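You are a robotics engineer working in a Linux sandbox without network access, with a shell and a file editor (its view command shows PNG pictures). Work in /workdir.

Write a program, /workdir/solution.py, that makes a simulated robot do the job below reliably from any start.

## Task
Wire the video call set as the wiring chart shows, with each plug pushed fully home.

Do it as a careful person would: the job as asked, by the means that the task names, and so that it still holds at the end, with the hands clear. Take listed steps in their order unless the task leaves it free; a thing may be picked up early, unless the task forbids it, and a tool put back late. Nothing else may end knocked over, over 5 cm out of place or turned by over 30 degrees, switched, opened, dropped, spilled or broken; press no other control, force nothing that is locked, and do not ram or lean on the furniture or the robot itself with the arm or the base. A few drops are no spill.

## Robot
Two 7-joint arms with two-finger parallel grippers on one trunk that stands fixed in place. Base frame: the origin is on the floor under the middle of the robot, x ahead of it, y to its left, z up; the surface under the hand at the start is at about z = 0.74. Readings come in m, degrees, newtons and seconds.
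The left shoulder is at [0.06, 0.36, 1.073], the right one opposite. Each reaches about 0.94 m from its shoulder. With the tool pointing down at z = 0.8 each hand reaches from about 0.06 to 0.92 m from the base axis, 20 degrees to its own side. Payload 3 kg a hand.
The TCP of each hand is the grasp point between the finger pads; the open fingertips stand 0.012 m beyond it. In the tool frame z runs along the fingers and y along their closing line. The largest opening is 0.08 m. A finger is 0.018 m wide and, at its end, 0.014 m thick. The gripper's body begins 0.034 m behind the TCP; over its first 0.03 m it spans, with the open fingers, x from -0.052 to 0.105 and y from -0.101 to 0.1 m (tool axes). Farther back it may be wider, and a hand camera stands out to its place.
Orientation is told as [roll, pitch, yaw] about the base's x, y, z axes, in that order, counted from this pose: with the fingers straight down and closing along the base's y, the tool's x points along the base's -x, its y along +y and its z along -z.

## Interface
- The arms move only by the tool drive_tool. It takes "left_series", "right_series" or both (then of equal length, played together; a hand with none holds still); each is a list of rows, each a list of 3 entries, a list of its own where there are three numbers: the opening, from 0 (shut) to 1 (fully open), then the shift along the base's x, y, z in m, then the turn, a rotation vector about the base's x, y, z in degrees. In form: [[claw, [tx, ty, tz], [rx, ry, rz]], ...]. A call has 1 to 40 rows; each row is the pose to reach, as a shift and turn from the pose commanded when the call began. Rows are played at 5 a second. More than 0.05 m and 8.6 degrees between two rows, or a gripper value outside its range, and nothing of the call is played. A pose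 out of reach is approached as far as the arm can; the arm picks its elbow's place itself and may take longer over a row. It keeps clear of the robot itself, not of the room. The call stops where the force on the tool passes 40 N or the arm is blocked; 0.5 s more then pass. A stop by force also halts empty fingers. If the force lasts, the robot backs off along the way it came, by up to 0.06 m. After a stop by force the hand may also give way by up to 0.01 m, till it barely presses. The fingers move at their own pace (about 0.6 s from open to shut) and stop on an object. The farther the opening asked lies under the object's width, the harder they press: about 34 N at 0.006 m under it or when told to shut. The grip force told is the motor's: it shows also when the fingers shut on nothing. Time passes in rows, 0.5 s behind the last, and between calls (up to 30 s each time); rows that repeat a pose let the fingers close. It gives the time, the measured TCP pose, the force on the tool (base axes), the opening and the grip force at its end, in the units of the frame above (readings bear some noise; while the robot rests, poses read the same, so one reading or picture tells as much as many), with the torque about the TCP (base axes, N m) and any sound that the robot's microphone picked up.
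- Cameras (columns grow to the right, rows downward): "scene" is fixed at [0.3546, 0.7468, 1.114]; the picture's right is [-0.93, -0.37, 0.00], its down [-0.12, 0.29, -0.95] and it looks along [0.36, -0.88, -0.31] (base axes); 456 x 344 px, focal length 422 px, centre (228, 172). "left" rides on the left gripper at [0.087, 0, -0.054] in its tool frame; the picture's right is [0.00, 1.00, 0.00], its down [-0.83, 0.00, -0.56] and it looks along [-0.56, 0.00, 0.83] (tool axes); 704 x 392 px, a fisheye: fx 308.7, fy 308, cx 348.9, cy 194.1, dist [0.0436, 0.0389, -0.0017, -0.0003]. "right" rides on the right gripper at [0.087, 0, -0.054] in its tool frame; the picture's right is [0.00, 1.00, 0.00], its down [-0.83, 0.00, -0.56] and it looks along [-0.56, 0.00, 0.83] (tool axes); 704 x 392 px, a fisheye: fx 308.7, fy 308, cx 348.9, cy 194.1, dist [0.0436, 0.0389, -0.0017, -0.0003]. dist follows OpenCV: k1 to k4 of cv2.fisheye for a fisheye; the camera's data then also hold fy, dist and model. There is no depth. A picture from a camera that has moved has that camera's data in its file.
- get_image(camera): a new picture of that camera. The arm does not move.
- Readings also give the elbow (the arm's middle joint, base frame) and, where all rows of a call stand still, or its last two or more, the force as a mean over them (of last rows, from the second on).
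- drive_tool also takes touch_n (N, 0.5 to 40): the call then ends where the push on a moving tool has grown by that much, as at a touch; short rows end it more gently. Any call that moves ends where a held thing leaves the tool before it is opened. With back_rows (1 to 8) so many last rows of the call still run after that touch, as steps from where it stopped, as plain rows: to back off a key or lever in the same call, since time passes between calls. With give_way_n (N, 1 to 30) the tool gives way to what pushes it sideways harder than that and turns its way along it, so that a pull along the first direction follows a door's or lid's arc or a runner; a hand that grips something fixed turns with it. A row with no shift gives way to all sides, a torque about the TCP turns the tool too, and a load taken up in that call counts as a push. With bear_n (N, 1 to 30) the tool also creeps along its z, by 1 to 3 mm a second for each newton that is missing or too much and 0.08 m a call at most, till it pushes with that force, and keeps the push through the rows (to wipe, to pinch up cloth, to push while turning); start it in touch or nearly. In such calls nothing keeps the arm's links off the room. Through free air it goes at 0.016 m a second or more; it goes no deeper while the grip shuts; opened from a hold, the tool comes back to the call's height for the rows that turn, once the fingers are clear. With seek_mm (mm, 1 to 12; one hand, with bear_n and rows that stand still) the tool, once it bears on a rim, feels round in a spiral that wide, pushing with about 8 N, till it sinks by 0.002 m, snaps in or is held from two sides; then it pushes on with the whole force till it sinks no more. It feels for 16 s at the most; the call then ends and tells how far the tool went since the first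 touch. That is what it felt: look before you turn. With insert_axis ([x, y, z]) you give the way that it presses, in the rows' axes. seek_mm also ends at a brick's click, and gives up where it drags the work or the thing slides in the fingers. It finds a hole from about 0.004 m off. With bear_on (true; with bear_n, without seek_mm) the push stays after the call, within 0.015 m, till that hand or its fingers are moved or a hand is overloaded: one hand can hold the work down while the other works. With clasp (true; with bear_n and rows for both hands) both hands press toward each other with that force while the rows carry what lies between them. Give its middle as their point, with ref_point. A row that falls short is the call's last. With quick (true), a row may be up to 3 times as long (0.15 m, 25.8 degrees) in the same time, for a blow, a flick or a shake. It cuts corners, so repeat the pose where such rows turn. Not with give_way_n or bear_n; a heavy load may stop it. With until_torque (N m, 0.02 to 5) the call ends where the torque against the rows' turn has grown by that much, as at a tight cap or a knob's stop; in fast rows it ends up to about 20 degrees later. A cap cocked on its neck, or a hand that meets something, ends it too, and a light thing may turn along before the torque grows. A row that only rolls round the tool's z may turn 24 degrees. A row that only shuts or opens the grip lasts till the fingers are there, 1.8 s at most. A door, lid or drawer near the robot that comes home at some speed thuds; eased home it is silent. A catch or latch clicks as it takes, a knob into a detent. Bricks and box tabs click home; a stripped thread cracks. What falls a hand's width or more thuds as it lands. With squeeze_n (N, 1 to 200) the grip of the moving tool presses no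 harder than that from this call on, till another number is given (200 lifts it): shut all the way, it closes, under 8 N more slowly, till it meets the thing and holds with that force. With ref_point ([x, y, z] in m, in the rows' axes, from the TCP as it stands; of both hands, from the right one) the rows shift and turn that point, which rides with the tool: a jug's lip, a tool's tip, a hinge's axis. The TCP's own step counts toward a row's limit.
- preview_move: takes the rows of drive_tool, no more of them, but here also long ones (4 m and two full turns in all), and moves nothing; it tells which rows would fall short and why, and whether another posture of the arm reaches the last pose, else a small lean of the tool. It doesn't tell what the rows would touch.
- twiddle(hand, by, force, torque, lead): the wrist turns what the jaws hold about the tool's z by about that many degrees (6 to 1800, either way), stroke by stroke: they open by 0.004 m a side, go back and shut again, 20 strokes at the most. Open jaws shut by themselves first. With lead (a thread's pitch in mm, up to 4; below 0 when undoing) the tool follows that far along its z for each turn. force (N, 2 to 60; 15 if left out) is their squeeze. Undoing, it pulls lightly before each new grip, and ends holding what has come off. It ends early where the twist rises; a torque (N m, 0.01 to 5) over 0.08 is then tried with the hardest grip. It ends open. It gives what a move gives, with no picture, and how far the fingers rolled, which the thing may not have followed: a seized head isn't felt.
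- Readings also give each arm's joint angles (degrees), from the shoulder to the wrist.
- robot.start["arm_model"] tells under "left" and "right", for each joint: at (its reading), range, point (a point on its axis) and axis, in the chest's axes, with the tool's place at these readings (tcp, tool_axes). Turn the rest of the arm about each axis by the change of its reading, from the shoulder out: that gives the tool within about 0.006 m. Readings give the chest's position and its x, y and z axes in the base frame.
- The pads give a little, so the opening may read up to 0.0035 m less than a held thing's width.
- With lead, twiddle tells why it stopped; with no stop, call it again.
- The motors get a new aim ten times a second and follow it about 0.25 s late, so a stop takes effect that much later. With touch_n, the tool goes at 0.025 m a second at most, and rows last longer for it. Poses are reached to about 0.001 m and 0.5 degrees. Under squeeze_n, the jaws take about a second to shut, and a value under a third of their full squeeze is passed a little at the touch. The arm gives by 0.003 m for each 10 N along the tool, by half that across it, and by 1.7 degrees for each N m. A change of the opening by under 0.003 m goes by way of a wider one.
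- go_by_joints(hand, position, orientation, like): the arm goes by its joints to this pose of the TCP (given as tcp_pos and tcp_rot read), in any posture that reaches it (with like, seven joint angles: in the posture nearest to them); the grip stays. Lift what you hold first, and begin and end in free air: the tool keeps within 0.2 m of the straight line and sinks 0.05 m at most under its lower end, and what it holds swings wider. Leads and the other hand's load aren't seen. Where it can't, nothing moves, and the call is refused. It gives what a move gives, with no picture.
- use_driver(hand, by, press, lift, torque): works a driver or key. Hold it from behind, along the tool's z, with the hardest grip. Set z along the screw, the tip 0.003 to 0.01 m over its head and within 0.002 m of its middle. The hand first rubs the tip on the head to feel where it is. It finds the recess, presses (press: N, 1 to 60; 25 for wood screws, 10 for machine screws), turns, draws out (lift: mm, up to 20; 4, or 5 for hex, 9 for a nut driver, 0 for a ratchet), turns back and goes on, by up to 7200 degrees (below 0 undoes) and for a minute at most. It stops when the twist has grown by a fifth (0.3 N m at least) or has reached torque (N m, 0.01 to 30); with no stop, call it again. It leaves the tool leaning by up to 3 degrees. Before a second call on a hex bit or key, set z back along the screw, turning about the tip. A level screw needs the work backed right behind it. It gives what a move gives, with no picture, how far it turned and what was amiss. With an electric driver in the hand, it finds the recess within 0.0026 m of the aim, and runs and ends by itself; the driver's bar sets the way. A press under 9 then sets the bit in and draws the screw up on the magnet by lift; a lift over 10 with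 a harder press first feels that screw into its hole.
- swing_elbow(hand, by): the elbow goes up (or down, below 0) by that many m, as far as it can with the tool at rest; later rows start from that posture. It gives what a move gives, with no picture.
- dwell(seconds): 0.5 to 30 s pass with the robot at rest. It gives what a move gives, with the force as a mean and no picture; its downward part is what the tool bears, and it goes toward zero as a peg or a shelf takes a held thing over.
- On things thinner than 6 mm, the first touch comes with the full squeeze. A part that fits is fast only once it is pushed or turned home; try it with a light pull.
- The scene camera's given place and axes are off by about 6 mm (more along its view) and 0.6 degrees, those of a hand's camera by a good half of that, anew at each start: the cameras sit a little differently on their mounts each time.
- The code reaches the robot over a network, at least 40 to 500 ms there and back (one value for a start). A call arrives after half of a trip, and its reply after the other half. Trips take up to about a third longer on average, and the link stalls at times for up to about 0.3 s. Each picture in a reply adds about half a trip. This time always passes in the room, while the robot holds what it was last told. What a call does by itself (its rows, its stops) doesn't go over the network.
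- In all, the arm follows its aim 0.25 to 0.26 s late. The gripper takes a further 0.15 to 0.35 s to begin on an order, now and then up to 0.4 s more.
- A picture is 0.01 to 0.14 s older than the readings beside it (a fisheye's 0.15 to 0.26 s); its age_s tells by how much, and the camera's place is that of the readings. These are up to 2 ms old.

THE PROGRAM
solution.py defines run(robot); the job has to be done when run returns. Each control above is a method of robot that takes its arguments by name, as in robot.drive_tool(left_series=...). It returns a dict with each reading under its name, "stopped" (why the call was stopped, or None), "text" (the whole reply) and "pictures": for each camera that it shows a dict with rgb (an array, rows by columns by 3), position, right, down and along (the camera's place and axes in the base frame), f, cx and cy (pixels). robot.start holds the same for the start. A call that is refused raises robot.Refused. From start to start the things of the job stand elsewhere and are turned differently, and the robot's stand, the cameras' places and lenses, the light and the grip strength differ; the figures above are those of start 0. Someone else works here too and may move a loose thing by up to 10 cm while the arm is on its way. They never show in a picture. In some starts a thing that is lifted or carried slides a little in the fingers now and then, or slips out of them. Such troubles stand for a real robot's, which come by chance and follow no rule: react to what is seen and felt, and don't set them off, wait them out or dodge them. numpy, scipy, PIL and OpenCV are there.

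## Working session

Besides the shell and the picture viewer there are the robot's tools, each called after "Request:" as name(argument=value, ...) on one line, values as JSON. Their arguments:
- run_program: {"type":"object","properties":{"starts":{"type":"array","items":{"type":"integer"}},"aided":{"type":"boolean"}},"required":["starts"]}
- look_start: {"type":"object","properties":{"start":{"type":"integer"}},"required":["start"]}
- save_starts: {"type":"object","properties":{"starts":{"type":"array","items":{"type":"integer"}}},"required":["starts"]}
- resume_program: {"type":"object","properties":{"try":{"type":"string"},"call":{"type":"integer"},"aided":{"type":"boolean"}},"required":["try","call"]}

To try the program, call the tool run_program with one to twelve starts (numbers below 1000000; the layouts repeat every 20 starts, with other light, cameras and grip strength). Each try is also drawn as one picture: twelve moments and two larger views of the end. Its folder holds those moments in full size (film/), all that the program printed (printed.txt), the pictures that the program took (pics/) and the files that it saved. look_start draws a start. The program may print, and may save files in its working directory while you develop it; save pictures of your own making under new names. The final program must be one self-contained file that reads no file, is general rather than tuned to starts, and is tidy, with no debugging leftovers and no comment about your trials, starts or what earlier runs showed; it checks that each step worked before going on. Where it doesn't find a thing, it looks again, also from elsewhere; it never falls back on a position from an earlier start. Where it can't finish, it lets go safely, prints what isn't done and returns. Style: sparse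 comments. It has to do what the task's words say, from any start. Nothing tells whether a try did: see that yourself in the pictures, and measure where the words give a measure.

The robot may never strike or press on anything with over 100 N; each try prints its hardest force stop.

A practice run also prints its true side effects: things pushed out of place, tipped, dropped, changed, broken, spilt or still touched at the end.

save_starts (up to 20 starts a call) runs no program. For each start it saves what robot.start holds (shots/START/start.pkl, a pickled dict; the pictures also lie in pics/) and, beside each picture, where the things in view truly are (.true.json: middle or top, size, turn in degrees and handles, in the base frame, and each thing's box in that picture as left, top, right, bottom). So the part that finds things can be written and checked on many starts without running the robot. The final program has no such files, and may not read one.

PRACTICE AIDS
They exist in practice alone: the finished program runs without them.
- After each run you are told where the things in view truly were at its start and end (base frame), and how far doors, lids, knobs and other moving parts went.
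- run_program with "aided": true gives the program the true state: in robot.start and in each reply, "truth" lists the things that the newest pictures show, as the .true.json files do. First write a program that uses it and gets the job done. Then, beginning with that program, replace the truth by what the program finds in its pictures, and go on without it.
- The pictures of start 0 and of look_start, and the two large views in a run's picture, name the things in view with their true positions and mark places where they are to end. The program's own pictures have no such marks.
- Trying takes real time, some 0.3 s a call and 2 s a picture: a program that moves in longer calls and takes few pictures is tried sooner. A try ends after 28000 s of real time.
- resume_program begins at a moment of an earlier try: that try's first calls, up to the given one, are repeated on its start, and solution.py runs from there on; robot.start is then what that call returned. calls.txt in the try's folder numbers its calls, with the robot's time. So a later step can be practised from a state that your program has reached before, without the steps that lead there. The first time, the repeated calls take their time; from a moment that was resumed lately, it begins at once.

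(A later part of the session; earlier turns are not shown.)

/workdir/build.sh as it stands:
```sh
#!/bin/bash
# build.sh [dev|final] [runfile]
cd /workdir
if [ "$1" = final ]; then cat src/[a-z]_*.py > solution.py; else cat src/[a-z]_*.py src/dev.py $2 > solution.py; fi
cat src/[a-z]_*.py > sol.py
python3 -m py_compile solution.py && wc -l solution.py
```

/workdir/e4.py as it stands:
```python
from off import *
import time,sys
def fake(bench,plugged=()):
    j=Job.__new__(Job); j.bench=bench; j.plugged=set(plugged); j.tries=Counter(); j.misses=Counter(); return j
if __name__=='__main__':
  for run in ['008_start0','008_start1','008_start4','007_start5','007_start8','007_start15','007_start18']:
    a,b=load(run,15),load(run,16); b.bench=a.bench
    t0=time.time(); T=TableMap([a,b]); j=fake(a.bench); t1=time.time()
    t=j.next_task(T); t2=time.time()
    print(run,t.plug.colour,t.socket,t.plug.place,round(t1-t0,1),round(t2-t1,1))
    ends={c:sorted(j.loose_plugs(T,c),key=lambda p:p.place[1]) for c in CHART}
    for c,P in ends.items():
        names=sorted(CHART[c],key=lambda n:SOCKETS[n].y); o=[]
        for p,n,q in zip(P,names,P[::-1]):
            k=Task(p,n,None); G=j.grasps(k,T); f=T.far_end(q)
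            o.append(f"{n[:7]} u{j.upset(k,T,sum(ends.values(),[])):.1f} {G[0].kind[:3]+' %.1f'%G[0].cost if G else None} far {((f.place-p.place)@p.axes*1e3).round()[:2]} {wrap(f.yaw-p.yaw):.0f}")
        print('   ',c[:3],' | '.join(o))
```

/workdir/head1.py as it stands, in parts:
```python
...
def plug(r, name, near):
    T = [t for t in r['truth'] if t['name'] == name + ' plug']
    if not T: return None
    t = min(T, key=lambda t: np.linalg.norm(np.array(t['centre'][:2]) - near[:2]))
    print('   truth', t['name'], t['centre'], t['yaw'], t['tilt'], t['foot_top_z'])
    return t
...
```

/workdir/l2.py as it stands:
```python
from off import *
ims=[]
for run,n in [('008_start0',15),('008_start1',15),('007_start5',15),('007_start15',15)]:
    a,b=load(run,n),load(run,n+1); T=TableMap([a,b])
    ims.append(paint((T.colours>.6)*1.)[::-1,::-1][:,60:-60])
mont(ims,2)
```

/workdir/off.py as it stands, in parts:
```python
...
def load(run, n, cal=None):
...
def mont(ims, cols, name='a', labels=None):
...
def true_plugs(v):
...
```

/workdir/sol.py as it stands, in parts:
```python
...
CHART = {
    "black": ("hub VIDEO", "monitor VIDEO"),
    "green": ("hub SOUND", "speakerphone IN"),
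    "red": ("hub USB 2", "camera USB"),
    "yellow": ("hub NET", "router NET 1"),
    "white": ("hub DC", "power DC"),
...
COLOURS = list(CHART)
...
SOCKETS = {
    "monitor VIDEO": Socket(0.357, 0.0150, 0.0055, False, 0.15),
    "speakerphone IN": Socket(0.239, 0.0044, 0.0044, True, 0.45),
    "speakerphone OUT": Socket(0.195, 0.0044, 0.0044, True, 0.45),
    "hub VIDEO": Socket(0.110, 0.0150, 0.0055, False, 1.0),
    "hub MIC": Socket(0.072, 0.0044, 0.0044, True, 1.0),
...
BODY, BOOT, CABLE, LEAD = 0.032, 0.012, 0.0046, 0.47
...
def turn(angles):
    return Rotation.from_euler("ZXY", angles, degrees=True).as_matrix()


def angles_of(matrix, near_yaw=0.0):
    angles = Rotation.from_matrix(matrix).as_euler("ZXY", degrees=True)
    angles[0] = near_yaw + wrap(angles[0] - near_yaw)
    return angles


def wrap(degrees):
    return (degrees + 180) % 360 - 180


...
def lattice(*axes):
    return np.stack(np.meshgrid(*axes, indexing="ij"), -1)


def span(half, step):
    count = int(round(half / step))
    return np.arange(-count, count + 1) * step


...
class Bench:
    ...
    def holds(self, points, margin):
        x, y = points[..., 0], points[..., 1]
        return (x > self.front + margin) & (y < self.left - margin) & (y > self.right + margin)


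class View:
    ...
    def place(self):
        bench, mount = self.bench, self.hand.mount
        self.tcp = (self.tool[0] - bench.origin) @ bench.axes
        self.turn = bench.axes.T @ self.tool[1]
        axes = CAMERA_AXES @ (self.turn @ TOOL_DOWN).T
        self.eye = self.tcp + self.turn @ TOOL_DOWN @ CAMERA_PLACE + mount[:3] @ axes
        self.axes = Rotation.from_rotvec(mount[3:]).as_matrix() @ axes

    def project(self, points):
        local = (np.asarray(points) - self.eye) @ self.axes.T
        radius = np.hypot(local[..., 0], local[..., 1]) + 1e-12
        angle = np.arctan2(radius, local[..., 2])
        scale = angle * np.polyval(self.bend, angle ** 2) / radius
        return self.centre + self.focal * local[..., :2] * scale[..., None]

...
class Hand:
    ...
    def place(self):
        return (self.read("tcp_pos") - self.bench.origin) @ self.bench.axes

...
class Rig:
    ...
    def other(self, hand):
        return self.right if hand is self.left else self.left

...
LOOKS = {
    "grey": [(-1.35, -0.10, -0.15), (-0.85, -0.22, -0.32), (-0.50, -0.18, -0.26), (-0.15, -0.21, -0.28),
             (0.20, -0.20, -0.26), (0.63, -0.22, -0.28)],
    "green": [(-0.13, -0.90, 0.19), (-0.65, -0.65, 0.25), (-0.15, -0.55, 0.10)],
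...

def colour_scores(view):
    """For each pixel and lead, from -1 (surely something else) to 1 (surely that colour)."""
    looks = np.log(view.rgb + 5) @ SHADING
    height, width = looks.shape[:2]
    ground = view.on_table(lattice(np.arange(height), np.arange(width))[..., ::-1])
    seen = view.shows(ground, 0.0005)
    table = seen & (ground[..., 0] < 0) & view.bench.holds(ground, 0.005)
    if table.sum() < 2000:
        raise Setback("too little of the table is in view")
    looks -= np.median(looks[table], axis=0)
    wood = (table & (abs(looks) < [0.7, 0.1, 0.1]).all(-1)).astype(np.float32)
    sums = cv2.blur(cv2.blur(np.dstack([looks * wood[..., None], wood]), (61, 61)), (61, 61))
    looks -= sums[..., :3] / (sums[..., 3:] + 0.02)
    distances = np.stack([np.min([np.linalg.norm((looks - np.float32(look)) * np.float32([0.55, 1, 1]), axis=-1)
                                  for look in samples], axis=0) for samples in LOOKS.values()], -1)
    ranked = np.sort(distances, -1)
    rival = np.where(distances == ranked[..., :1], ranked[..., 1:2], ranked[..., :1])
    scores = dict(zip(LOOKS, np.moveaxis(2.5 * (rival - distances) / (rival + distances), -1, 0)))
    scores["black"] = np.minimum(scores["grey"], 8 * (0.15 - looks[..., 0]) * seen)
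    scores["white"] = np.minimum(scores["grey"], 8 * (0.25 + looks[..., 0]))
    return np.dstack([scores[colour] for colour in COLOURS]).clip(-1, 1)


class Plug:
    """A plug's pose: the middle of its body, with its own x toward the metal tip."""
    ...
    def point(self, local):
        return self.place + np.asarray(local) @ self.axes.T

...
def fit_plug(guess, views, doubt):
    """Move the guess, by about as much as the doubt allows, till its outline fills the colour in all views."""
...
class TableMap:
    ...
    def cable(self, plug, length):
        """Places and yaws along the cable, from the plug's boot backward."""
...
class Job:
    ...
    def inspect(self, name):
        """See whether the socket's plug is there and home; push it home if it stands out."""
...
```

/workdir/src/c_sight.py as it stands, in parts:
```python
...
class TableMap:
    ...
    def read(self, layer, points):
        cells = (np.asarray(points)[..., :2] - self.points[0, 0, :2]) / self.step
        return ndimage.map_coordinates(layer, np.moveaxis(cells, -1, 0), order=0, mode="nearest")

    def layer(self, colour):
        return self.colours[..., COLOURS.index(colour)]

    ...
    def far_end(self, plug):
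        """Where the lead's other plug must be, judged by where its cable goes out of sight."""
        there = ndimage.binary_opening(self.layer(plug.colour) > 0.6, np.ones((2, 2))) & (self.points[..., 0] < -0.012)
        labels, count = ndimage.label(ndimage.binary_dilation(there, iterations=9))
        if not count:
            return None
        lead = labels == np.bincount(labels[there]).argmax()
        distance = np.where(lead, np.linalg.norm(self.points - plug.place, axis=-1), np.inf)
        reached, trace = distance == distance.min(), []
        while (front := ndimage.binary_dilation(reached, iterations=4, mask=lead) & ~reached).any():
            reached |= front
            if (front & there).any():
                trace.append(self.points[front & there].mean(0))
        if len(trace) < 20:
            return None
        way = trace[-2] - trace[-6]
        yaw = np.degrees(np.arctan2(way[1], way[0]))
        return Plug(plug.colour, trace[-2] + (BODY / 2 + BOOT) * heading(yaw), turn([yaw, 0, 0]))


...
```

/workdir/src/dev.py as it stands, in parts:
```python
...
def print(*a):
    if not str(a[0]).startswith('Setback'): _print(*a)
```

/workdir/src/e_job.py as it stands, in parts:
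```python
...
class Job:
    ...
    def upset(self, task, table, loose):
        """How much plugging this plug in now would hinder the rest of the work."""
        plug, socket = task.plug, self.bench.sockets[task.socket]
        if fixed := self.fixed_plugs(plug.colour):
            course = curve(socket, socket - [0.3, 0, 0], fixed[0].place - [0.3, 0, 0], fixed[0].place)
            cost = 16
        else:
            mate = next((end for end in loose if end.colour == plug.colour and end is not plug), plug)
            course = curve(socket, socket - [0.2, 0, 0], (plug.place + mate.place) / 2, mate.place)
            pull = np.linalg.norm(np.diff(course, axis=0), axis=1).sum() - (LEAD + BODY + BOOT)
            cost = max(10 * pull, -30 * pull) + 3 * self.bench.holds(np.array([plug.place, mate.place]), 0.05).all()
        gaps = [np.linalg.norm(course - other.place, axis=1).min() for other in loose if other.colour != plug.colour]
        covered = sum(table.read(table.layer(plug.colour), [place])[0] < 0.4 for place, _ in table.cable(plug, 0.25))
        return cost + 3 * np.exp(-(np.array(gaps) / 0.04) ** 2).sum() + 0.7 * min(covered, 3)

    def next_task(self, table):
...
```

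View /workdir/v/a.png

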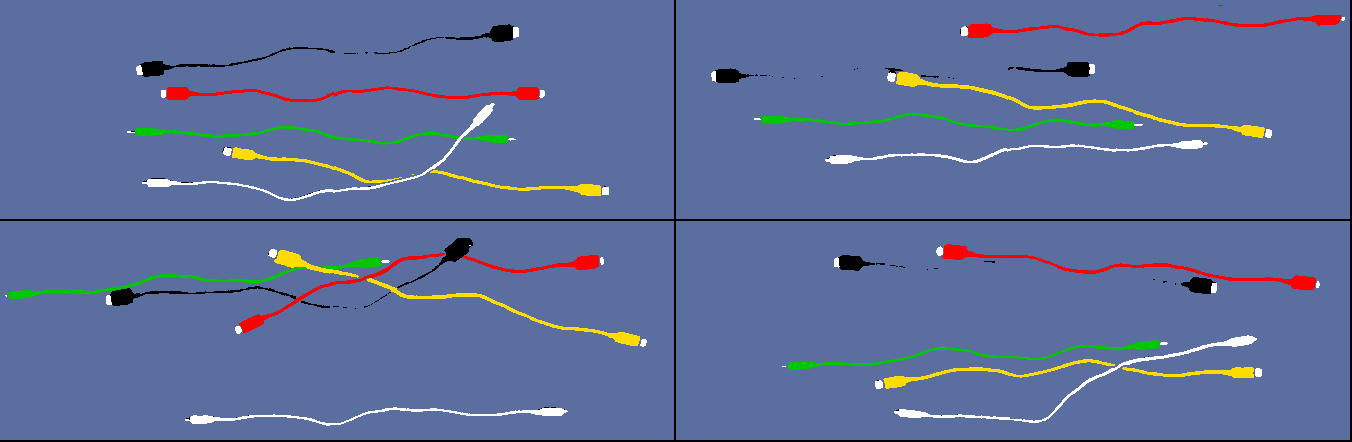

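```bash
cd /workdir && cat > l3.py <<'E'
from off import *
import inspect, sol
src=inspect.getsource(sol.colour_scores).replace("def colour_scores","def get_looks").replace("    distances = np.stack","    return looks\n    distances = np.stack")
exec(src)
ims=[]
for run,n,p0 in [('008_start0',15,(-.07,.05)),('008_start1',15,(-.085,.3)),('008_start1',16,(-.09,-.04)),('007_start5',16,(-.1,-.03)),('007_start15',15,(-.045,.15)),('007_start15',16,(-.06,-.12))]:
    v=load(run,n); L=get_looks(v).astype(np.float32)
    P=lattice(p0[0]+span(.02,.0015),p0[1]+span(.01,.002),[.003])[:,:,0]
    S=cv2.remap(L,v.project(P).astype(np.float32),None,cv2.INTER_LINEAR)
    i=S[...,0].argmin(0); j=np.arange(len(i))
    print(run,n,[np.mean(S[np.clip(i+d,0,len(S)-1),j],0).round(2).tolist() for d in (-2,-1,0,1,2)])
    ims.append(np.clip(128+L[::-1,::-1,0]*160,0,255)[60:330])
mont(ims[:2]+ims[4:],2)
E
python3 l3.py | sed -E 's/([0-9]\.[0-9]{2})[0-9]+/\1/g'
```

```text
008_start0 15 [[-0.46, -0.03, -0.07], [-0.88, -0.05, -0.10], [-1.04, -0.02, -0.05], [-1.0, -0.02, -0.03], [-1.0, -0.02, -0.03]]
008_start1 15 [[-0.23, -0.02, -0.07], [-0.63, -0.02, -0.10], [-0.82, -0.02, -0.09], [-0.47, -0.02, -0.07], [-0.20, -0.01, -0.03]]
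008_start1 16 [[-0.27, -0.05, -0.10], [-0.72, -0.07, -0.10], [-1.07, -0.05, -0.07], [-0.73, -0.03, -0.07], [-0.21, -0.05, -0.07]]
007_start5 16 [[-0.17, -0.01, -0.05], [-0.55, -0.02, -0.07], [-0.93, -0.02, -0.05], [-0.56, -0.01, -0.07], [-0.14, -0.01, -0.05]]
007_start15 15 [[-0.25, -0.00, -0.05], [-0.57, -0.01, -0.07], [-0.76, -0.02, -0.10], [-0.60, -0.01, -0.10], [-0.27, -0.00, -0.05]]
007_start15 16 [[-0.25, -0.01, -0.05], [-0.57, -0.02, -0.07], [-0.75, -0.01, -0.07], [-0.56, -0.01, -0.07], [-0.28, -0.00, -0.05]]
```

View /workdir/v/a.png

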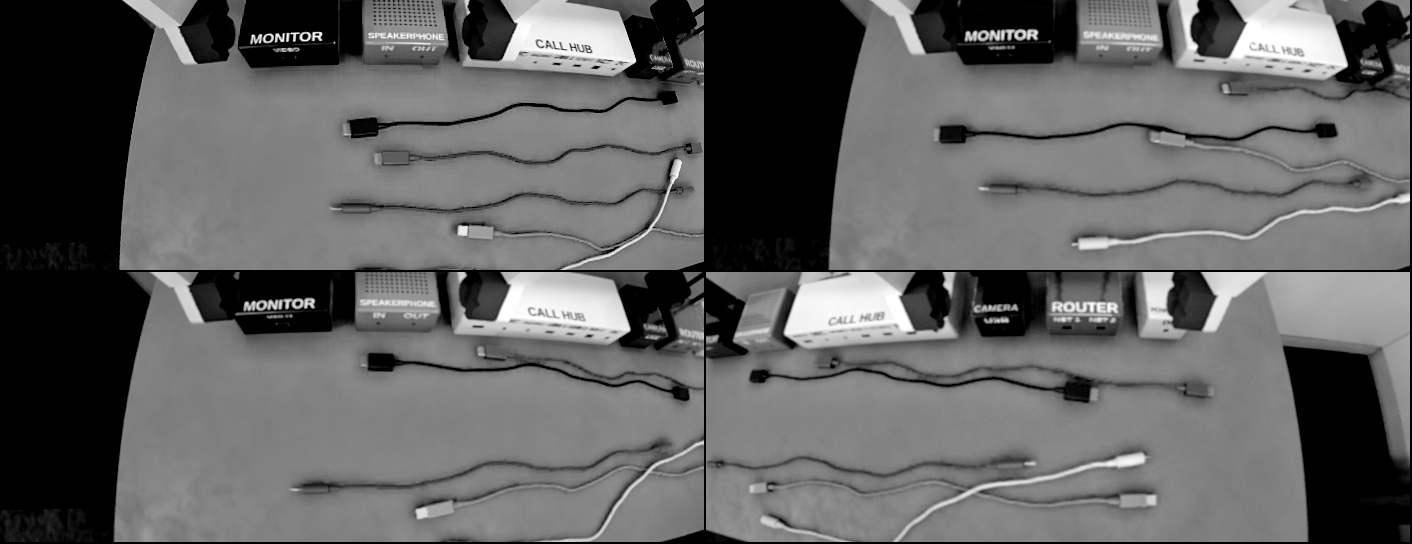

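```bash
cd /workdir && cat > e5.py <<'E'
from off import *
import sol,sys
E={}
for f in sorted(glob.glob(f'runs/008_*/fit*.pkl')):
    c,gp,ga,pp,pa,doubt,vs=pickle.load(open(f,'rb'))
    if len(vs)==2:
        V=[load(f.split('/')[1],n) for n in vs]; T=[(p,y,t) for k,p,y,t in true_plugs(V[1]) if k==c]
        if not T: continue
        p,y,t=min(T,key=lambda a:np.linalg.norm(a[0]-gp))
        q=fit_plug(Plug(c,gp,ga),V,[.003,.003,.002,5,4,4]); mid=q.point([(q.shape.tip-BOOT)/2,0,0])
        E.setdefault(c,[]).append(np.r_[(mid-p)@turn([q.yaw,0,0])*1e3,wrap(2*(q.yaw-y))/2,angles_of(q.axes)[1:],q.score])
for c in COLOURS: print(c,len(E[c]),np.mean(E[c],0).round(1),np.std(E[c],0).round(1))
E
python3 e5.py; sed -i 's/"grey": \[(-1.35, -0.10, -0.15), (-0.85, -0.22, -0.32), (-0.50, -0.18, -0.26), (-0.15, -0.21, -0.28),/"grey": [(-1.35, -0.10, -0.15), (-0.85, -0.04, -0.09), (-0.85, -0.22, -0.32), (-0.50, -0.18, -0.26),/; s/^             (0.20, -0.20, -0.26), (0.63/             (-0.15, -0.21, -0.28), (0.20, -0.20, -0.26), (0.63/' src/c_sight.py; python3 e5.py; python3 l2.py
```

```text
black 9 [ 0.5  0.1 -0.2 -0.1 -0.6 -0.3  0.9] [0.2 0.3 0.5 0.7 1.1 1.7 0. ]
green 14 [-0.2  0.2  0.2  0.1 -0.1 -1.   0.9] [0.3 0.4 0.6 0.4 0.7 0.7 0. ]
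red 14 [-0.4  0.1  0.7 -0.   0.3  0.4  0.9] [0.4 0.2 0.3 0.4 1.4 0.6 0. ]
yellow 6 [-0.3  0.2  0.9 -0.1  0.5  0.2  0.9] [0.3 0.2 0.4 0.2 1.  0.8 0. ]
white 9 [-0.3  0.3  0.7 -0.2  0.9 -0.7  0.9] [0.3 0.2 0.7 0.3 1.2 1.9 0.1]
black 9 [ 0.2  0.1 -0.3  0.1 -0.6 -0.8  0.9] [0.3 0.3 0.5 0.5 0.8 1.6 0. ]
green 14 [-0.2  0.2  0.2  0.1  0.1 -0.8  0.9] [0.2 0.4 0.6 0.4 0.7 0.9 0. ]
red 14 [-0.4  0.1  0.7 -0.   0.2  0.4  0.9] [0.4 0.2 0.3 0.4 1.4 0.6 0. ]
yellow 6 [-0.3  0.2  0.9 -0.1  0.5  0.1  0.9] [0.3 0.2 0.4 0.2 1.  0.9 0. ]
white 9 [-0.2  0.3  0.6 -0.1  0.5 -0.7  0.9] [0.4 0.2 0.7 0.3 1.  1.8 0.1]
```

View /workdir/v/a.png

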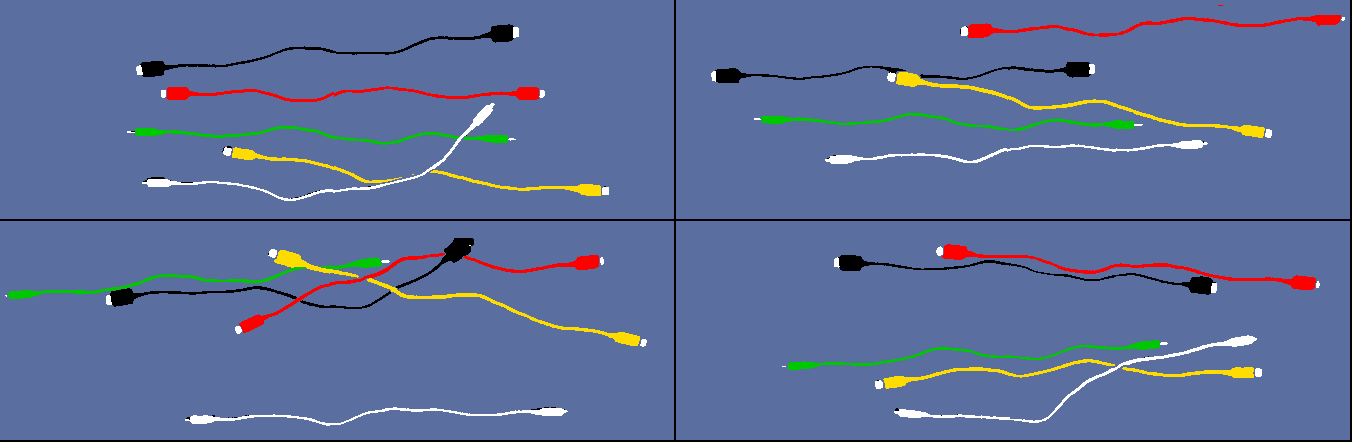

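```bash
cd /workdir && python3 - <<'E'
p='src/c_sight.py'; s=open(p).read()
s=s.replace('''        there = ndimage.binary_opening(self.layer(plug.colour) > 0.6, np.ones((2, 2))) & (self.points[..., 0] < -0.012)
        labels, count = ndimage.label(ndimage.binary_dilation(there, iterations=9))
''','''        pieces = ndimage.label((self.layer(plug.colour) > 0.55) & (self.points[..., 0] < -0.012))[0]
        there = (pieces > 0) & (np.bincount(pieces.ravel())[pieces] > 25)
        labels, count = ndimage.label(ndimage.binary_dilation(there, iterations=12))
''')
open(p,'w').write(s)
E
./build.sh dev; python3 e4.py 2>&1 | cut -c1-150
```

```text
1215 solution.py
008_start0 black None [-0.0305 -0.2565  0.006 ] 0.8 2.6
    bla hub VID u10.6 None far [45. 14.] 18 | monitor u7.2 ins 1.3 far [30. 30.] 40
    gre hub SOU u9.3 ins 0.5 far [41. -6.] -7 | speaker u8.3 ins 0.4 far [41. -5.] -5
    red camera  u3.9 ins 0.5 far [41.  0.] 0 | hub USB u8.9 ins 0.4 far [40.  1.] 1
    yel router  u7.6 ins 0.4 far [ 39. -17.] -22 | hub NET u2.9 ins 0.6 far [-259.  -14.] -4
    whi power D u11.8 ins 0.8 far [47.  1.] 1 | hub DC u9.5 bod 2.7 far [47. -4.] -4
008_start1 red None [-0.011 -0.48   0.006] 0.6 2.8
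    bla hub VID u10.9 ins 1.2 far [40. 16.] 19 | monitor u7.7 ins 1.2 far [45. 16.] 19
    gre hub SOU u8.8 bod 2.9 far [40. -7.] -9 | speaker u3.7 ins 0.4 far [41. -5.] -7
    red camera  u9.7 bod 2.1 far [40. -4.] 0 | hub USB u5.9 None far [38. 17.] 23
    yel router  u5.3 ins 0.4 far [40. -3.] -4 | hub NET u12.0 ins 0.9 far [ 40. -14.] -19
    whi power D u8.0 ins 0.6 far [45.  7.] 9 | hub DC u11.7 ins 0.4 far [45.  7.] 8
008_start4 black None [-0.0395 -0.1455  0.006 ] 0.6 2.8
    bla hub VID u8.3 None far [ 39. -20.] -27 | monitor u7.6 None far [ 44. -12.] -16
    gre hub SOU u8.9 None far [-233.    1.] -28 | speaker u8.0 ins 1.0 far [38. -2.] -3
    red camera  u8.1 None far [42.  2.] 2 | hub USB u10.1 ins 0.5 far [40. 13.] 16
    yel router  u5.8 ins 0.4 far [41.  1.] 1 | hub NET u5.5 ins 1.2 far [40. -1.] -2
    whi power D u4.6 ins 0.4 far [41.  6.] 8 | hub DC u7.1 ins 0.4 far [47. -4.] -5
007_start5 red None [-0.0425 -0.384   0.006 ] 0.6 2.6
    bla hub VID u13.8 cab 4.9 far [ 46. -11.] -14 | monitor u10.2 bod 3.1 far [40. 13.] 17
    gre hub SOU u12.3 None far [41.  3.] 4 | speaker u9.1 ins 0.4 far [42. -0.] -1
    red camera  u11.2 bod 3.1 far [ 38. -10.] -14 | hub USB u7.6 ins 0.9 far [42.  6.] 8
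    yel router  u6.9 ins 0.6 far [42. -2.] -3 | hub NET u8.3 bod 3.4 far [ 41. -17.] -21
    whi power D u4.7 ins 0.4 far [44.  4.] 5 | hub DC u2.9 ins 0.4 far [42.  7.] 8
007_start8 black None [-0.0455  0.333   0.006 ] 0.6 3.0
    bla hub VID u10.1 None far [ 41. -11.] -13 | monitor u8.2 ins 1.6 far [ 43. -14.] -17
    gre hub SOU u6.6 None far [ 34. -10.] -9 | speaker u8.8 ins 0.4 far [41.  6.] 8
    red camera  u6.3 bod 2.9 far [42. -8.] -9 | hub USB u9.7 ins 0.4 far [ 40. -16.] -21
    yel router  u6.1 ins 0.4 far [-207.   13.] 10 | hub NET u8.7 ins 1.1 far [40. 15.] 19
    whi power D u9.5 ins 0.4 far [43.  5.] 6 | hub DC u7.7 ins 0.4 far [43.  5.] 6
007_start15 black None [-0.0425  0.2355  0.006 ] 0.6 2.7
    bla hub VID u11.0 bod 3.1 far [ 43. -18.] -24 | monitor u5.1 ins 1.4 far [47. -7.] -10
    gre hub SOU u8.3 bod 2.9 far [42.  3.] 3 | speaker u6.4 ins 0.4 far [43.  0.] -0
    red camera  u7.2 bod 2.3 far [40. -6.] -9 | hub USB u6.8 None far [ 38. -10.] -12
    yel router  u11.0 ins 0.4 far [39.  1.] 2 | hub NET u7.2 ins 0.5 far [40.  4.] 7
    whi power D u4.7 ins 0.4 far [45.  7.] 8 | hub DC u6.4 ins 0.4 far [43.  7.] 8
007_start18 black None [-0.053  0.354  0.006] 0.7 2.9
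    bla hub VID u10.2 None far [41. 16.] 22 | monitor u8.0 ins 2.0 far [44.  8.] 9
    gre hub SOU u10.0 ins 0.4 far [40. -6.] -8 | speaker u6.1 ins 1.6 far [40. -7.] -9
    red camera  u8.1 bod 2.6 far [39. 18.] 23 | hub USB u7.4 ins 1.1 far [41. 12.] 14
    yel router  u6.8 ins 0.4 far [42. 10.] 12 | hub NET u7.5 ins 0.4 far [41. 12.] 15
    whi power D u5.4 ins 0.4 far [44. -1.] 0 | hub DC u1.8 ins 0.4 far [43.  1.] 1
```

```bash
cd /workdir && python3 - <<'E'
p='src/e_job.py'; s=open(p).read()
s=s.replace('''        gaps = [np.linalg.norm(course - other.place, axis=1).min() for other in loose if other.colour != plug.colour]
        covered = sum(table.read(table.layer(plug.colour), [place])[0] < 0.4 for place, _ in table.cable(plug, 0.25))
        return cost + 3 * np.exp(-(np.array(gaps) / 0.04) ** 2).sum() + 0.7 * min(covered, 3)
''','''        for other in loose:
            if other.colour != plug.colour:
                cost += 3 * np.exp(-(np.linalg.norm(course - other.place, axis=1).min() / 0.04) ** 2)
            bound_for = SOCKETS[CHART[other.colour][0]].y
            if task.socket.startswith("hub") and bound_for / socket[1] < 0 and other.place[1] / socket[1] > 1:
                cost += 1 + ((bound_for - socket[1]) / 0.1) ** 2
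        covered = sum(table.read(table.layer(plug.colour), [place])[0] < 0.4 for place, _ in table.cable(plug, 0.25))
        return cost + 0.7 * min(covered, 3)
''')
s=s.replace("cost = max(10 * pull, -30 * pull) + 3 * self.bench.holds(np.array([plug.place, mate.place]), 0.05).all()\n","cost = max(10 * pull, -30 * pull) + 3 * self.bench.holds(np.array([plug.place, mate.place]), 0.05).all()\n            cost += 3 * task.socket.startswith(\"hub\")\n")
s=s.replace("            cost = 16\n","            cost = 22\n")
open(p,'w').write(s)
E
./build.sh dev; python3 e4.py 2>&1 | head -6 | cut -c1-150
```

```text
1221 solution.py
008_start0 black None [-0.0305 -0.2565  0.006 ] 0.9 2.8
    bla hub VID u26.8 None far [45. 14.] 18 | monitor u7.2 ins 1.3 far [30. 30.] 40
    gre hub SOU u19.0 ins 0.5 far [41. -6.] -7 | speaker u8.3 ins 0.4 far [41. -5.] -5
    red camera  u3.9 ins 0.5 far [41.  0.] 0 | hub USB u16.5 ins 0.4 far [40.  1.] 1
    yel router  u7.6 ins 0.4 far [ 39. -17.] -22 | hub NET u12.3 ins 0.6 far [-259.  -14.] -4
    whi power D u11.8 ins 0.8 far [47.  1.] 1 | hub DC u21.4 bod 2.7 far [47. -4.] -4
```

Request:
run_program(starts=[0,1,2,3,4,5,6,7,8,9,10,11], aided=true)

```text
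start 0: the program crashed; ended at 2 s after 1 calls; force stops 0; side effects: none; picture: runs/010_start0/film.png
truly, at the start (base frame, m): black lead middle [0.739, 0.013, 0.743]; black plug middle [0.766, -0.246, 0.746], turned -174.0 degrees; black plug middle [0.713, 0.274, 0.746], turned 6.0 degrees; green lead middle [0.614, 0.022, 0.743]; green plug middle [0.609, -0.242, 0.746], turned 178.0 degrees; green plug middle [0.619, 0.286, 0.746], turned -1.0 degrees; red lead middle [0.677, -0.024, 0.743]; red plug middle [0.676, 0.238, 0.746], turned 0.0 degrees; red plug middle [0.677, -0.285, 0.746], turned -180.0 degrees; yellow lead middle [0.553, -0.117, 0.743]; yellow plug middle [0.586, 0.143, 0.746], turned -8.0 degrees; yellow plug middle [0.533, -0.38, 0.746], turned 177.0 degrees; white lead middle [0.547, 0.009, 0.744]; white plug middle [0.542, 0.266, 0.746], turned -1.0 degrees; white plug middle [0.643, -0.218, 0.747], turned -132.0 degrees
truly, at the end (base frame, m): black lead middle [0.739, 0.013, 0.743]; black plug middle [0.766, -0.246, 0.746], turned -174.0 degrees; black plug middle [0.713, 0.274, 0.746], turned 6.0 degrees; green lead middle [0.614, 0.022, 0.743]; green plug middle [0.609, -0.242, 0.746], turned 178.0 degrees; green plug middle [0.619, 0.286, 0.746], turned -1.0 degrees; red lead middle [0.677, -0.024, 0.743]; red plug middle [0.676, 0.238, 0.746], turned 0.0 degrees; red plug middle [0.677, -0.285, 0.746], turned -180.0 degrees; yellow lead middle [0.553, -0.117, 0.743]; yellow plug middle [0.586, 0.143, 0.746], turned -8.0 degrees; yellow plug middle [0.533, -0.38, 0.746], turned 177.0 degrees; white lead middle [0.547, 0.009, 0.744]; white plug middle [0.542, 0.266, 0.746], turned -1.0 degrees;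 white plug middle [0.643, -0.218, 0.747], turned -132.0 degrees
Traceback (most recent call last):
  File "solution.py", line 1141, in run
    job.work()
    ~~~~~~~~^^
  File "solution.py", line 1120, in work
    calibrate(self.rig)
    ~~~~~~~~~^^^^^^^^^^
  File "solution.py", line 465, in calibrate
    rig.drive({rig.other(hand): [rest_pose(rig.other(hand))],
    ~~~~~~~~~^^^^^^^^^^^^^^^^^^^^^^^^^^^^^^^^^^^^^^^^^^^^^^^^
  File "solution.py", line 338, in drive
    return all(self.play({hand: poses[i:i + size] for hand, poses in paths.items()}, **options)
  File "solution.py", line 338, in <genexpr>
    return all(self.play({hand: poses[i:i + size] for hand, poses in paths.items()}, **options)
               ~~~~~~~~~^^^^^^^^^^^^^^^^^^^^^^^^^^^^^^^^^^^^^^^^^^^^^^^^^^^^^^^^^^^^^^^^^^^^^^^
  File "solution.py", line 1168, in _play2
    log('  .', L['time_s'], h.name[0], h.place, h.angles.round(1), 'err', ((h.read('tcp_pos') - poses[-1][0]) * 1e3).round(1), 'F', L[h.name + '_ft_force'], 'gap', h.gap, 'J', np.round(L[h.name + '_joint angles']).astype(int), o or '', '' if ok else 'NOTOK', (L['stopped'] or '')[:110], extra or '')
    ~~~^^^^^^^^^^^^^^^^^^^^^^^^^^^^^^^^^^^^^^^^^^^^^^^^^^^^^^^^^^^^^^^^^^^^^^^^^^^^^^^^^^^^^^^^^^^^^^^^^^^^^^^^^^^^^^^^^^^^^^^^^^^^^^^^^^^^^^^^^^^^^^^^^^^^^^^^^^^^^^^^^^^^^^^^^^^^^^^^^^^^^^^^^^^^^^^^^^^^^^^^^^^^^^^^^^^^^^^^^^^^^^^^^^^^^^^^^^^^^^^^^^^^^^^^^^^^^^^^^^^^^^^^^^^^^^^^^^^^^^^^^^^^^^^^^^^^
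  File "solution.py", line 1151, in log
    with open('log.txt', 'a') as f: print(*a, file=f)
                                    ~~~~~^^^^^^^^^^^^
TypeError: print() got an unexpected keyword argument 'file'

start 1: the program crashed; ended at 3 s after 1 calls; force stops 0; side effects: none; picture: runs/010_start1/film.png
truly, at the start (base frame, m): black lead middle [0.658, 0.163, 0.743]; black plug middle [0.663, -0.098, 0.746], turned -179.0 degrees; black plug middle [0.652, 0.425, 0.746], turned 1.0 degrees; green lead middle [0.584, 0.097, 0.743]; green plug middle [0.581, -0.167, 0.746], turned 179.0 degrees; green plug middle [0.588, 0.361, 0.746], turned -1.0 degrees; red lead middle [0.73, -0.209, 0.743]; red plug middle [0.72, 0.052, 0.746], turned 2.0 degrees; red plug middle [0.739, -0.471, 0.746], turned -178.0 degrees; yellow lead middle [0.609, -0.1, 0.743]; yellow plug middle [0.647, 0.161, 0.746], turned -8.0 degrees; yellow plug middle [0.57, -0.36, 0.746], turned 172.0 degrees; white lead middle [0.54, -0.005, 0.743]; white plug middle [0.528, 0.256, 0.746], turned 2.0 degrees; white plug middle [0.551, -0.267, 0.746], turned -178.0 degrees
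truly, at the end (base frame, m): black lead middle [0.658, 0.163, 0.743]; black plug middle [0.663, -0.098, 0.746], turned -179.0 degrees; black plug middle [0.652, 0.425, 0.746], turned 1.0 degrees; green lead middle [0.584, 0.097, 0.743]; green plug middle [0.581, -0.167, 0.746], turned 179.0 degrees; green plug middle [0.588, 0.361, 0.746], turned -1.0 degrees; red lead middle [0.73, -0.209, 0.743]; red plug middle [0.72, 0.052, 0.746], turned 2.0 degrees; red plug middle [0.739, -0.471, 0.746], turned -178.0 degrees; yellow lead middle [0.609, -0.1, 0.743]; yellow plug middle [0.647, 0.161, 0.746], turned -8.0 degrees; yellow plug middle [0.57, -0.36, 0.746], turned 172.0 degrees; white lead middle [0.54, -0.005, 0.743]; white plug middle [0.528, 0.256, 0.746], turned 2.0 degrees; white plug middle [0.551, -0.267, 0.746], turned -178.0 degrees
Traceback (most recent call last):
  File "solution.py", line 1141, in run
    job.work()
    ~~~~~~~~^^
  File "solution.py", line 1120, in work
    calibrate(self.rig)
    ~~~~~~~~~^^^^^^^^^^
  File "solution.py", line 465, in calibrate
    rig.drive({rig.other(hand): [rest_pose(rig.other(hand))],
    ~~~~~~~~~^^^^^^^^^^^^^^^^^^^^^^^^^^^^^^^^^^^^^^^^^^^^^^^^
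  File "solution.py", line 338, in drive
    return all(self.play({hand: poses[i:i + size] for hand, poses in paths.items()}, **options)
  File "solution.py", line 338, in <genexpr>
    return all(self.play({hand: poses[i:i + size] for hand, poses in paths.items()}, **options)
               ~~~~~~~~~^^^^^^^^^^^^^^^^^^^^^^^^^^^^^^^^^^^^^^^^^^^^^^^^^^^^^^^^^^^^^^^^^^^^^^^
  File "solution.py", line 1168, in _play2
    log('  .', L['time_s'], h.name[0], h.place, h.angles.round(1), 'err', ((h.read('tcp_pos') - poses[-1][0]) * 1e3).round(1), 'F', L[h.name + '_ft_force'], 'gap', h.gap, 'J', np.round(L[h.name + '_joint angles']).astype(int), o or '', '' if ok else 'NOTOK', (L['stopped'] or '')[:110], extra or '')
    ~~~^^^^^^^^^^^^^^^^^^^^^^^^^^^^^^^^^^^^^^^^^^^^^^^^^^^^^^^^^^^^^^^^^^^^^^^^^^^^^^^^^^^^^^^^^^^^^^^^^^^^^^^^^^^^^^^^^^^^^^^^^^^^^^^^^^^^^^^^^^^^^^^^^^^^^^^^^^^^^^^^^^^^^^^^^^^^^^^^^^^^^^^^^^^^^^^^^^^^^^^^^^^^^^^^^^^^^^^^^^^^^^^^^^^^^^^^^^^^^^^^^^^^^^^^^^^^^^^^^^^^^^^^^^^^^^^^^^^^^^^^^^^^^^^^^^^^
  File "solution.py", line 1151, in log
    with open('log.txt', 'a') as f: print(*a, file=f)
                                    ~~~~~^^^^^^^^^^^^
TypeError: print() got an unexpected keyword argument 'file'

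start 2: the program crashed; ended at 2 s after 1 calls; force stops 0; side effects: none; picture: runs/010_start2/film.png
truly, at the start (base frame, m): black lead middle [0.733, 0.067, 0.743]; black plug middle [0.727, -0.194, 0.746], turned 179.0 degrees; black plug middle [0.738, 0.329, 0.746], turned -1.0 degrees; green lead middle [0.689, 0.197, 0.743]; green plug middle [0.641, -0.062, 0.746], turned 169.0 degrees; green plug middle [0.738, 0.456, 0.746], turned -11.0 degrees; red lead middle [0.684, -0.14, 0.743]; red plug middle [0.699, 0.121, 0.746], turned -3.0 degrees; red plug middle [0.669, -0.401, 0.746], turned 177.0 degrees; yellow lead middle [0.616, -0.107, 0.743]; yellow plug middle [0.598, 0.155, 0.746], turned 4.0 degrees; yellow plug middle [0.634, -0.37, 0.746], turned -176.0 degrees; white lead middle [0.522, 0.003, 0.743]; white plug middle [0.531, 0.265, 0.746], turned -2.0 degrees; white plug middle [0.513, -0.259, 0.746], turned 178.0 degrees
truly, at the end (base frame, m): black lead middle [0.733, 0.067, 0.743]; black plug middle [0.727, -0.194, 0.746], turned 179.0 degrees; black plug middle [0.738, 0.329, 0.746], turned -1.0 degrees; green lead middle [0.689, 0.197, 0.743]; green plug middle [0.641, -0.062, 0.746], turned 169.0 degrees; green plug middle [0.738, 0.456, 0.746], turned -11.0 degrees; red lead middle [0.684, -0.14, 0.743]; red plug middle [0.699, 0.121, 0.746], turned -3.0 degrees; red plug middle [0.669, -0.401, 0.746], turned 177.0 degrees; yellow lead middle [0.616, -0.107, 0.743]; yellow plug middle [0.598, 0.155, 0.746], turned 4.0 degrees; yellow plug middle [0.634, -0.37, 0.746], turned -176.0 degrees; white lead middle [0.522, 0.003, 0.743]; white plug middle [0.531, 0.265, 0.746], turned -2.0 degrees; white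 plug middle [0.513, -0.259, 0.746], turned 178.0 degrees
Traceback (most recent call last):
  File "solution.py", line 1141, in run
    job.work()
    ~~~~~~~~^^
  File "solution.py", line 1120, in work
    calibrate(self.rig)
    ~~~~~~~~~^^^^^^^^^^
  File "solution.py", line 465, in calibrate
    rig.drive({rig.other(hand): [rest_pose(rig.other(hand))],
    ~~~~~~~~~^^^^^^^^^^^^^^^^^^^^^^^^^^^^^^^^^^^^^^^^^^^^^^^^
  File "solution.py", line 338, in drive
    return all(self.play({hand: poses[i:i + size] for hand, poses in paths.items()}, **options)
  File "solution.py", line 338, in <genexpr>
    return all(self.play({hand: poses[i:i + size] for hand, poses in paths.items()}, **options)
               ~~~~~~~~~^^^^^^^^^^^^^^^^^^^^^^^^^^^^^^^^^^^^^^^^^^^^^^^^^^^^^^^^^^^^^^^^^^^^^^^
  File "solution.py", line 1168, in _play2
    log('  .', L['time_s'], h.name[0], h.place, h.angles.round(1), 'err', ((h.read('tcp_pos') - poses[-1][0]) * 1e3).round(1), 'F', L[h.name + '_ft_force'], 'gap', h.gap, 'J', np.round(L[h.name + '_joint angles']).astype(int), o or '', '' if ok else 'NOTOK', (L['stopped'] or '')[:110], extra or '')
    ~~~^^^^^^^^^^^^^^^^^^^^^^^^^^^^^^^^^^^^^^^^^^^^^^^^^^^^^^^^^^^^^^^^^^^^^^^^^^^^^^^^^^^^^^^^^^^^^^^^^^^^^^^^^^^^^^^^^^^^^^^^^^^^^^^^^^^^^^^^^^^^^^^^^^^^^^^^^^^^^^^^^^^^^^^^^^^^^^^^^^^^^^^^^^^^^^^^^^^^^^^^^^^^^^^^^^^^^^^^^^^^^^^^^^^^^^^^^^^^^^^^^^^^^^^^^^^^^^^^^^^^^^^^^^^^^^^^^^^^^^^^^^^^^^^^^^^^
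  File "solution.py", line 1151, in log
    with open('log.txt', 'a') as f: print(*a, file=f)
                                    ~~~~~^^^^^^^^^^^^
TypeError: print() got an unexpected keyword argument 'file'

start 3: the program crashed; ended at 2 s after 1 calls; force stops 0; side effects: none; picture: runs/010_start3/film.png
truly, at the start (base frame, m): black lead middle [0.668, 0.253, 0.743]; black plug middle [0.648, -0.007, 0.746], turned 171.0 degrees; black plug middle [0.678, 0.515, 0.746], turned -2.0 degrees; green lead middle [0.631, 0.155, 0.743]; green plug middle [0.692, -0.102, 0.746], turned -168.0 degrees; green plug middle [0.57, 0.412, 0.746], turned 13.0 degrees; red lead middle [0.676, -0.011, 0.743]; red plug middle [0.714, 0.247, 0.746], turned -9.0 degrees; red plug middle [0.633, -0.27, 0.746], turned 171.0 degrees; yellow lead middle [0.516, 0.067, 0.743]; yellow plug middle [0.525, 0.33, 0.746], turned -2.0 degrees; yellow plug middle [0.507, -0.196, 0.746], turned 178.0 degrees; white lead middle [0.575, -0.038, 0.743]; white plug middle [0.577, 0.224, 0.746], turned 0.0 degrees; white plug middle [0.573, -0.3, 0.746], turned 180.0 degrees
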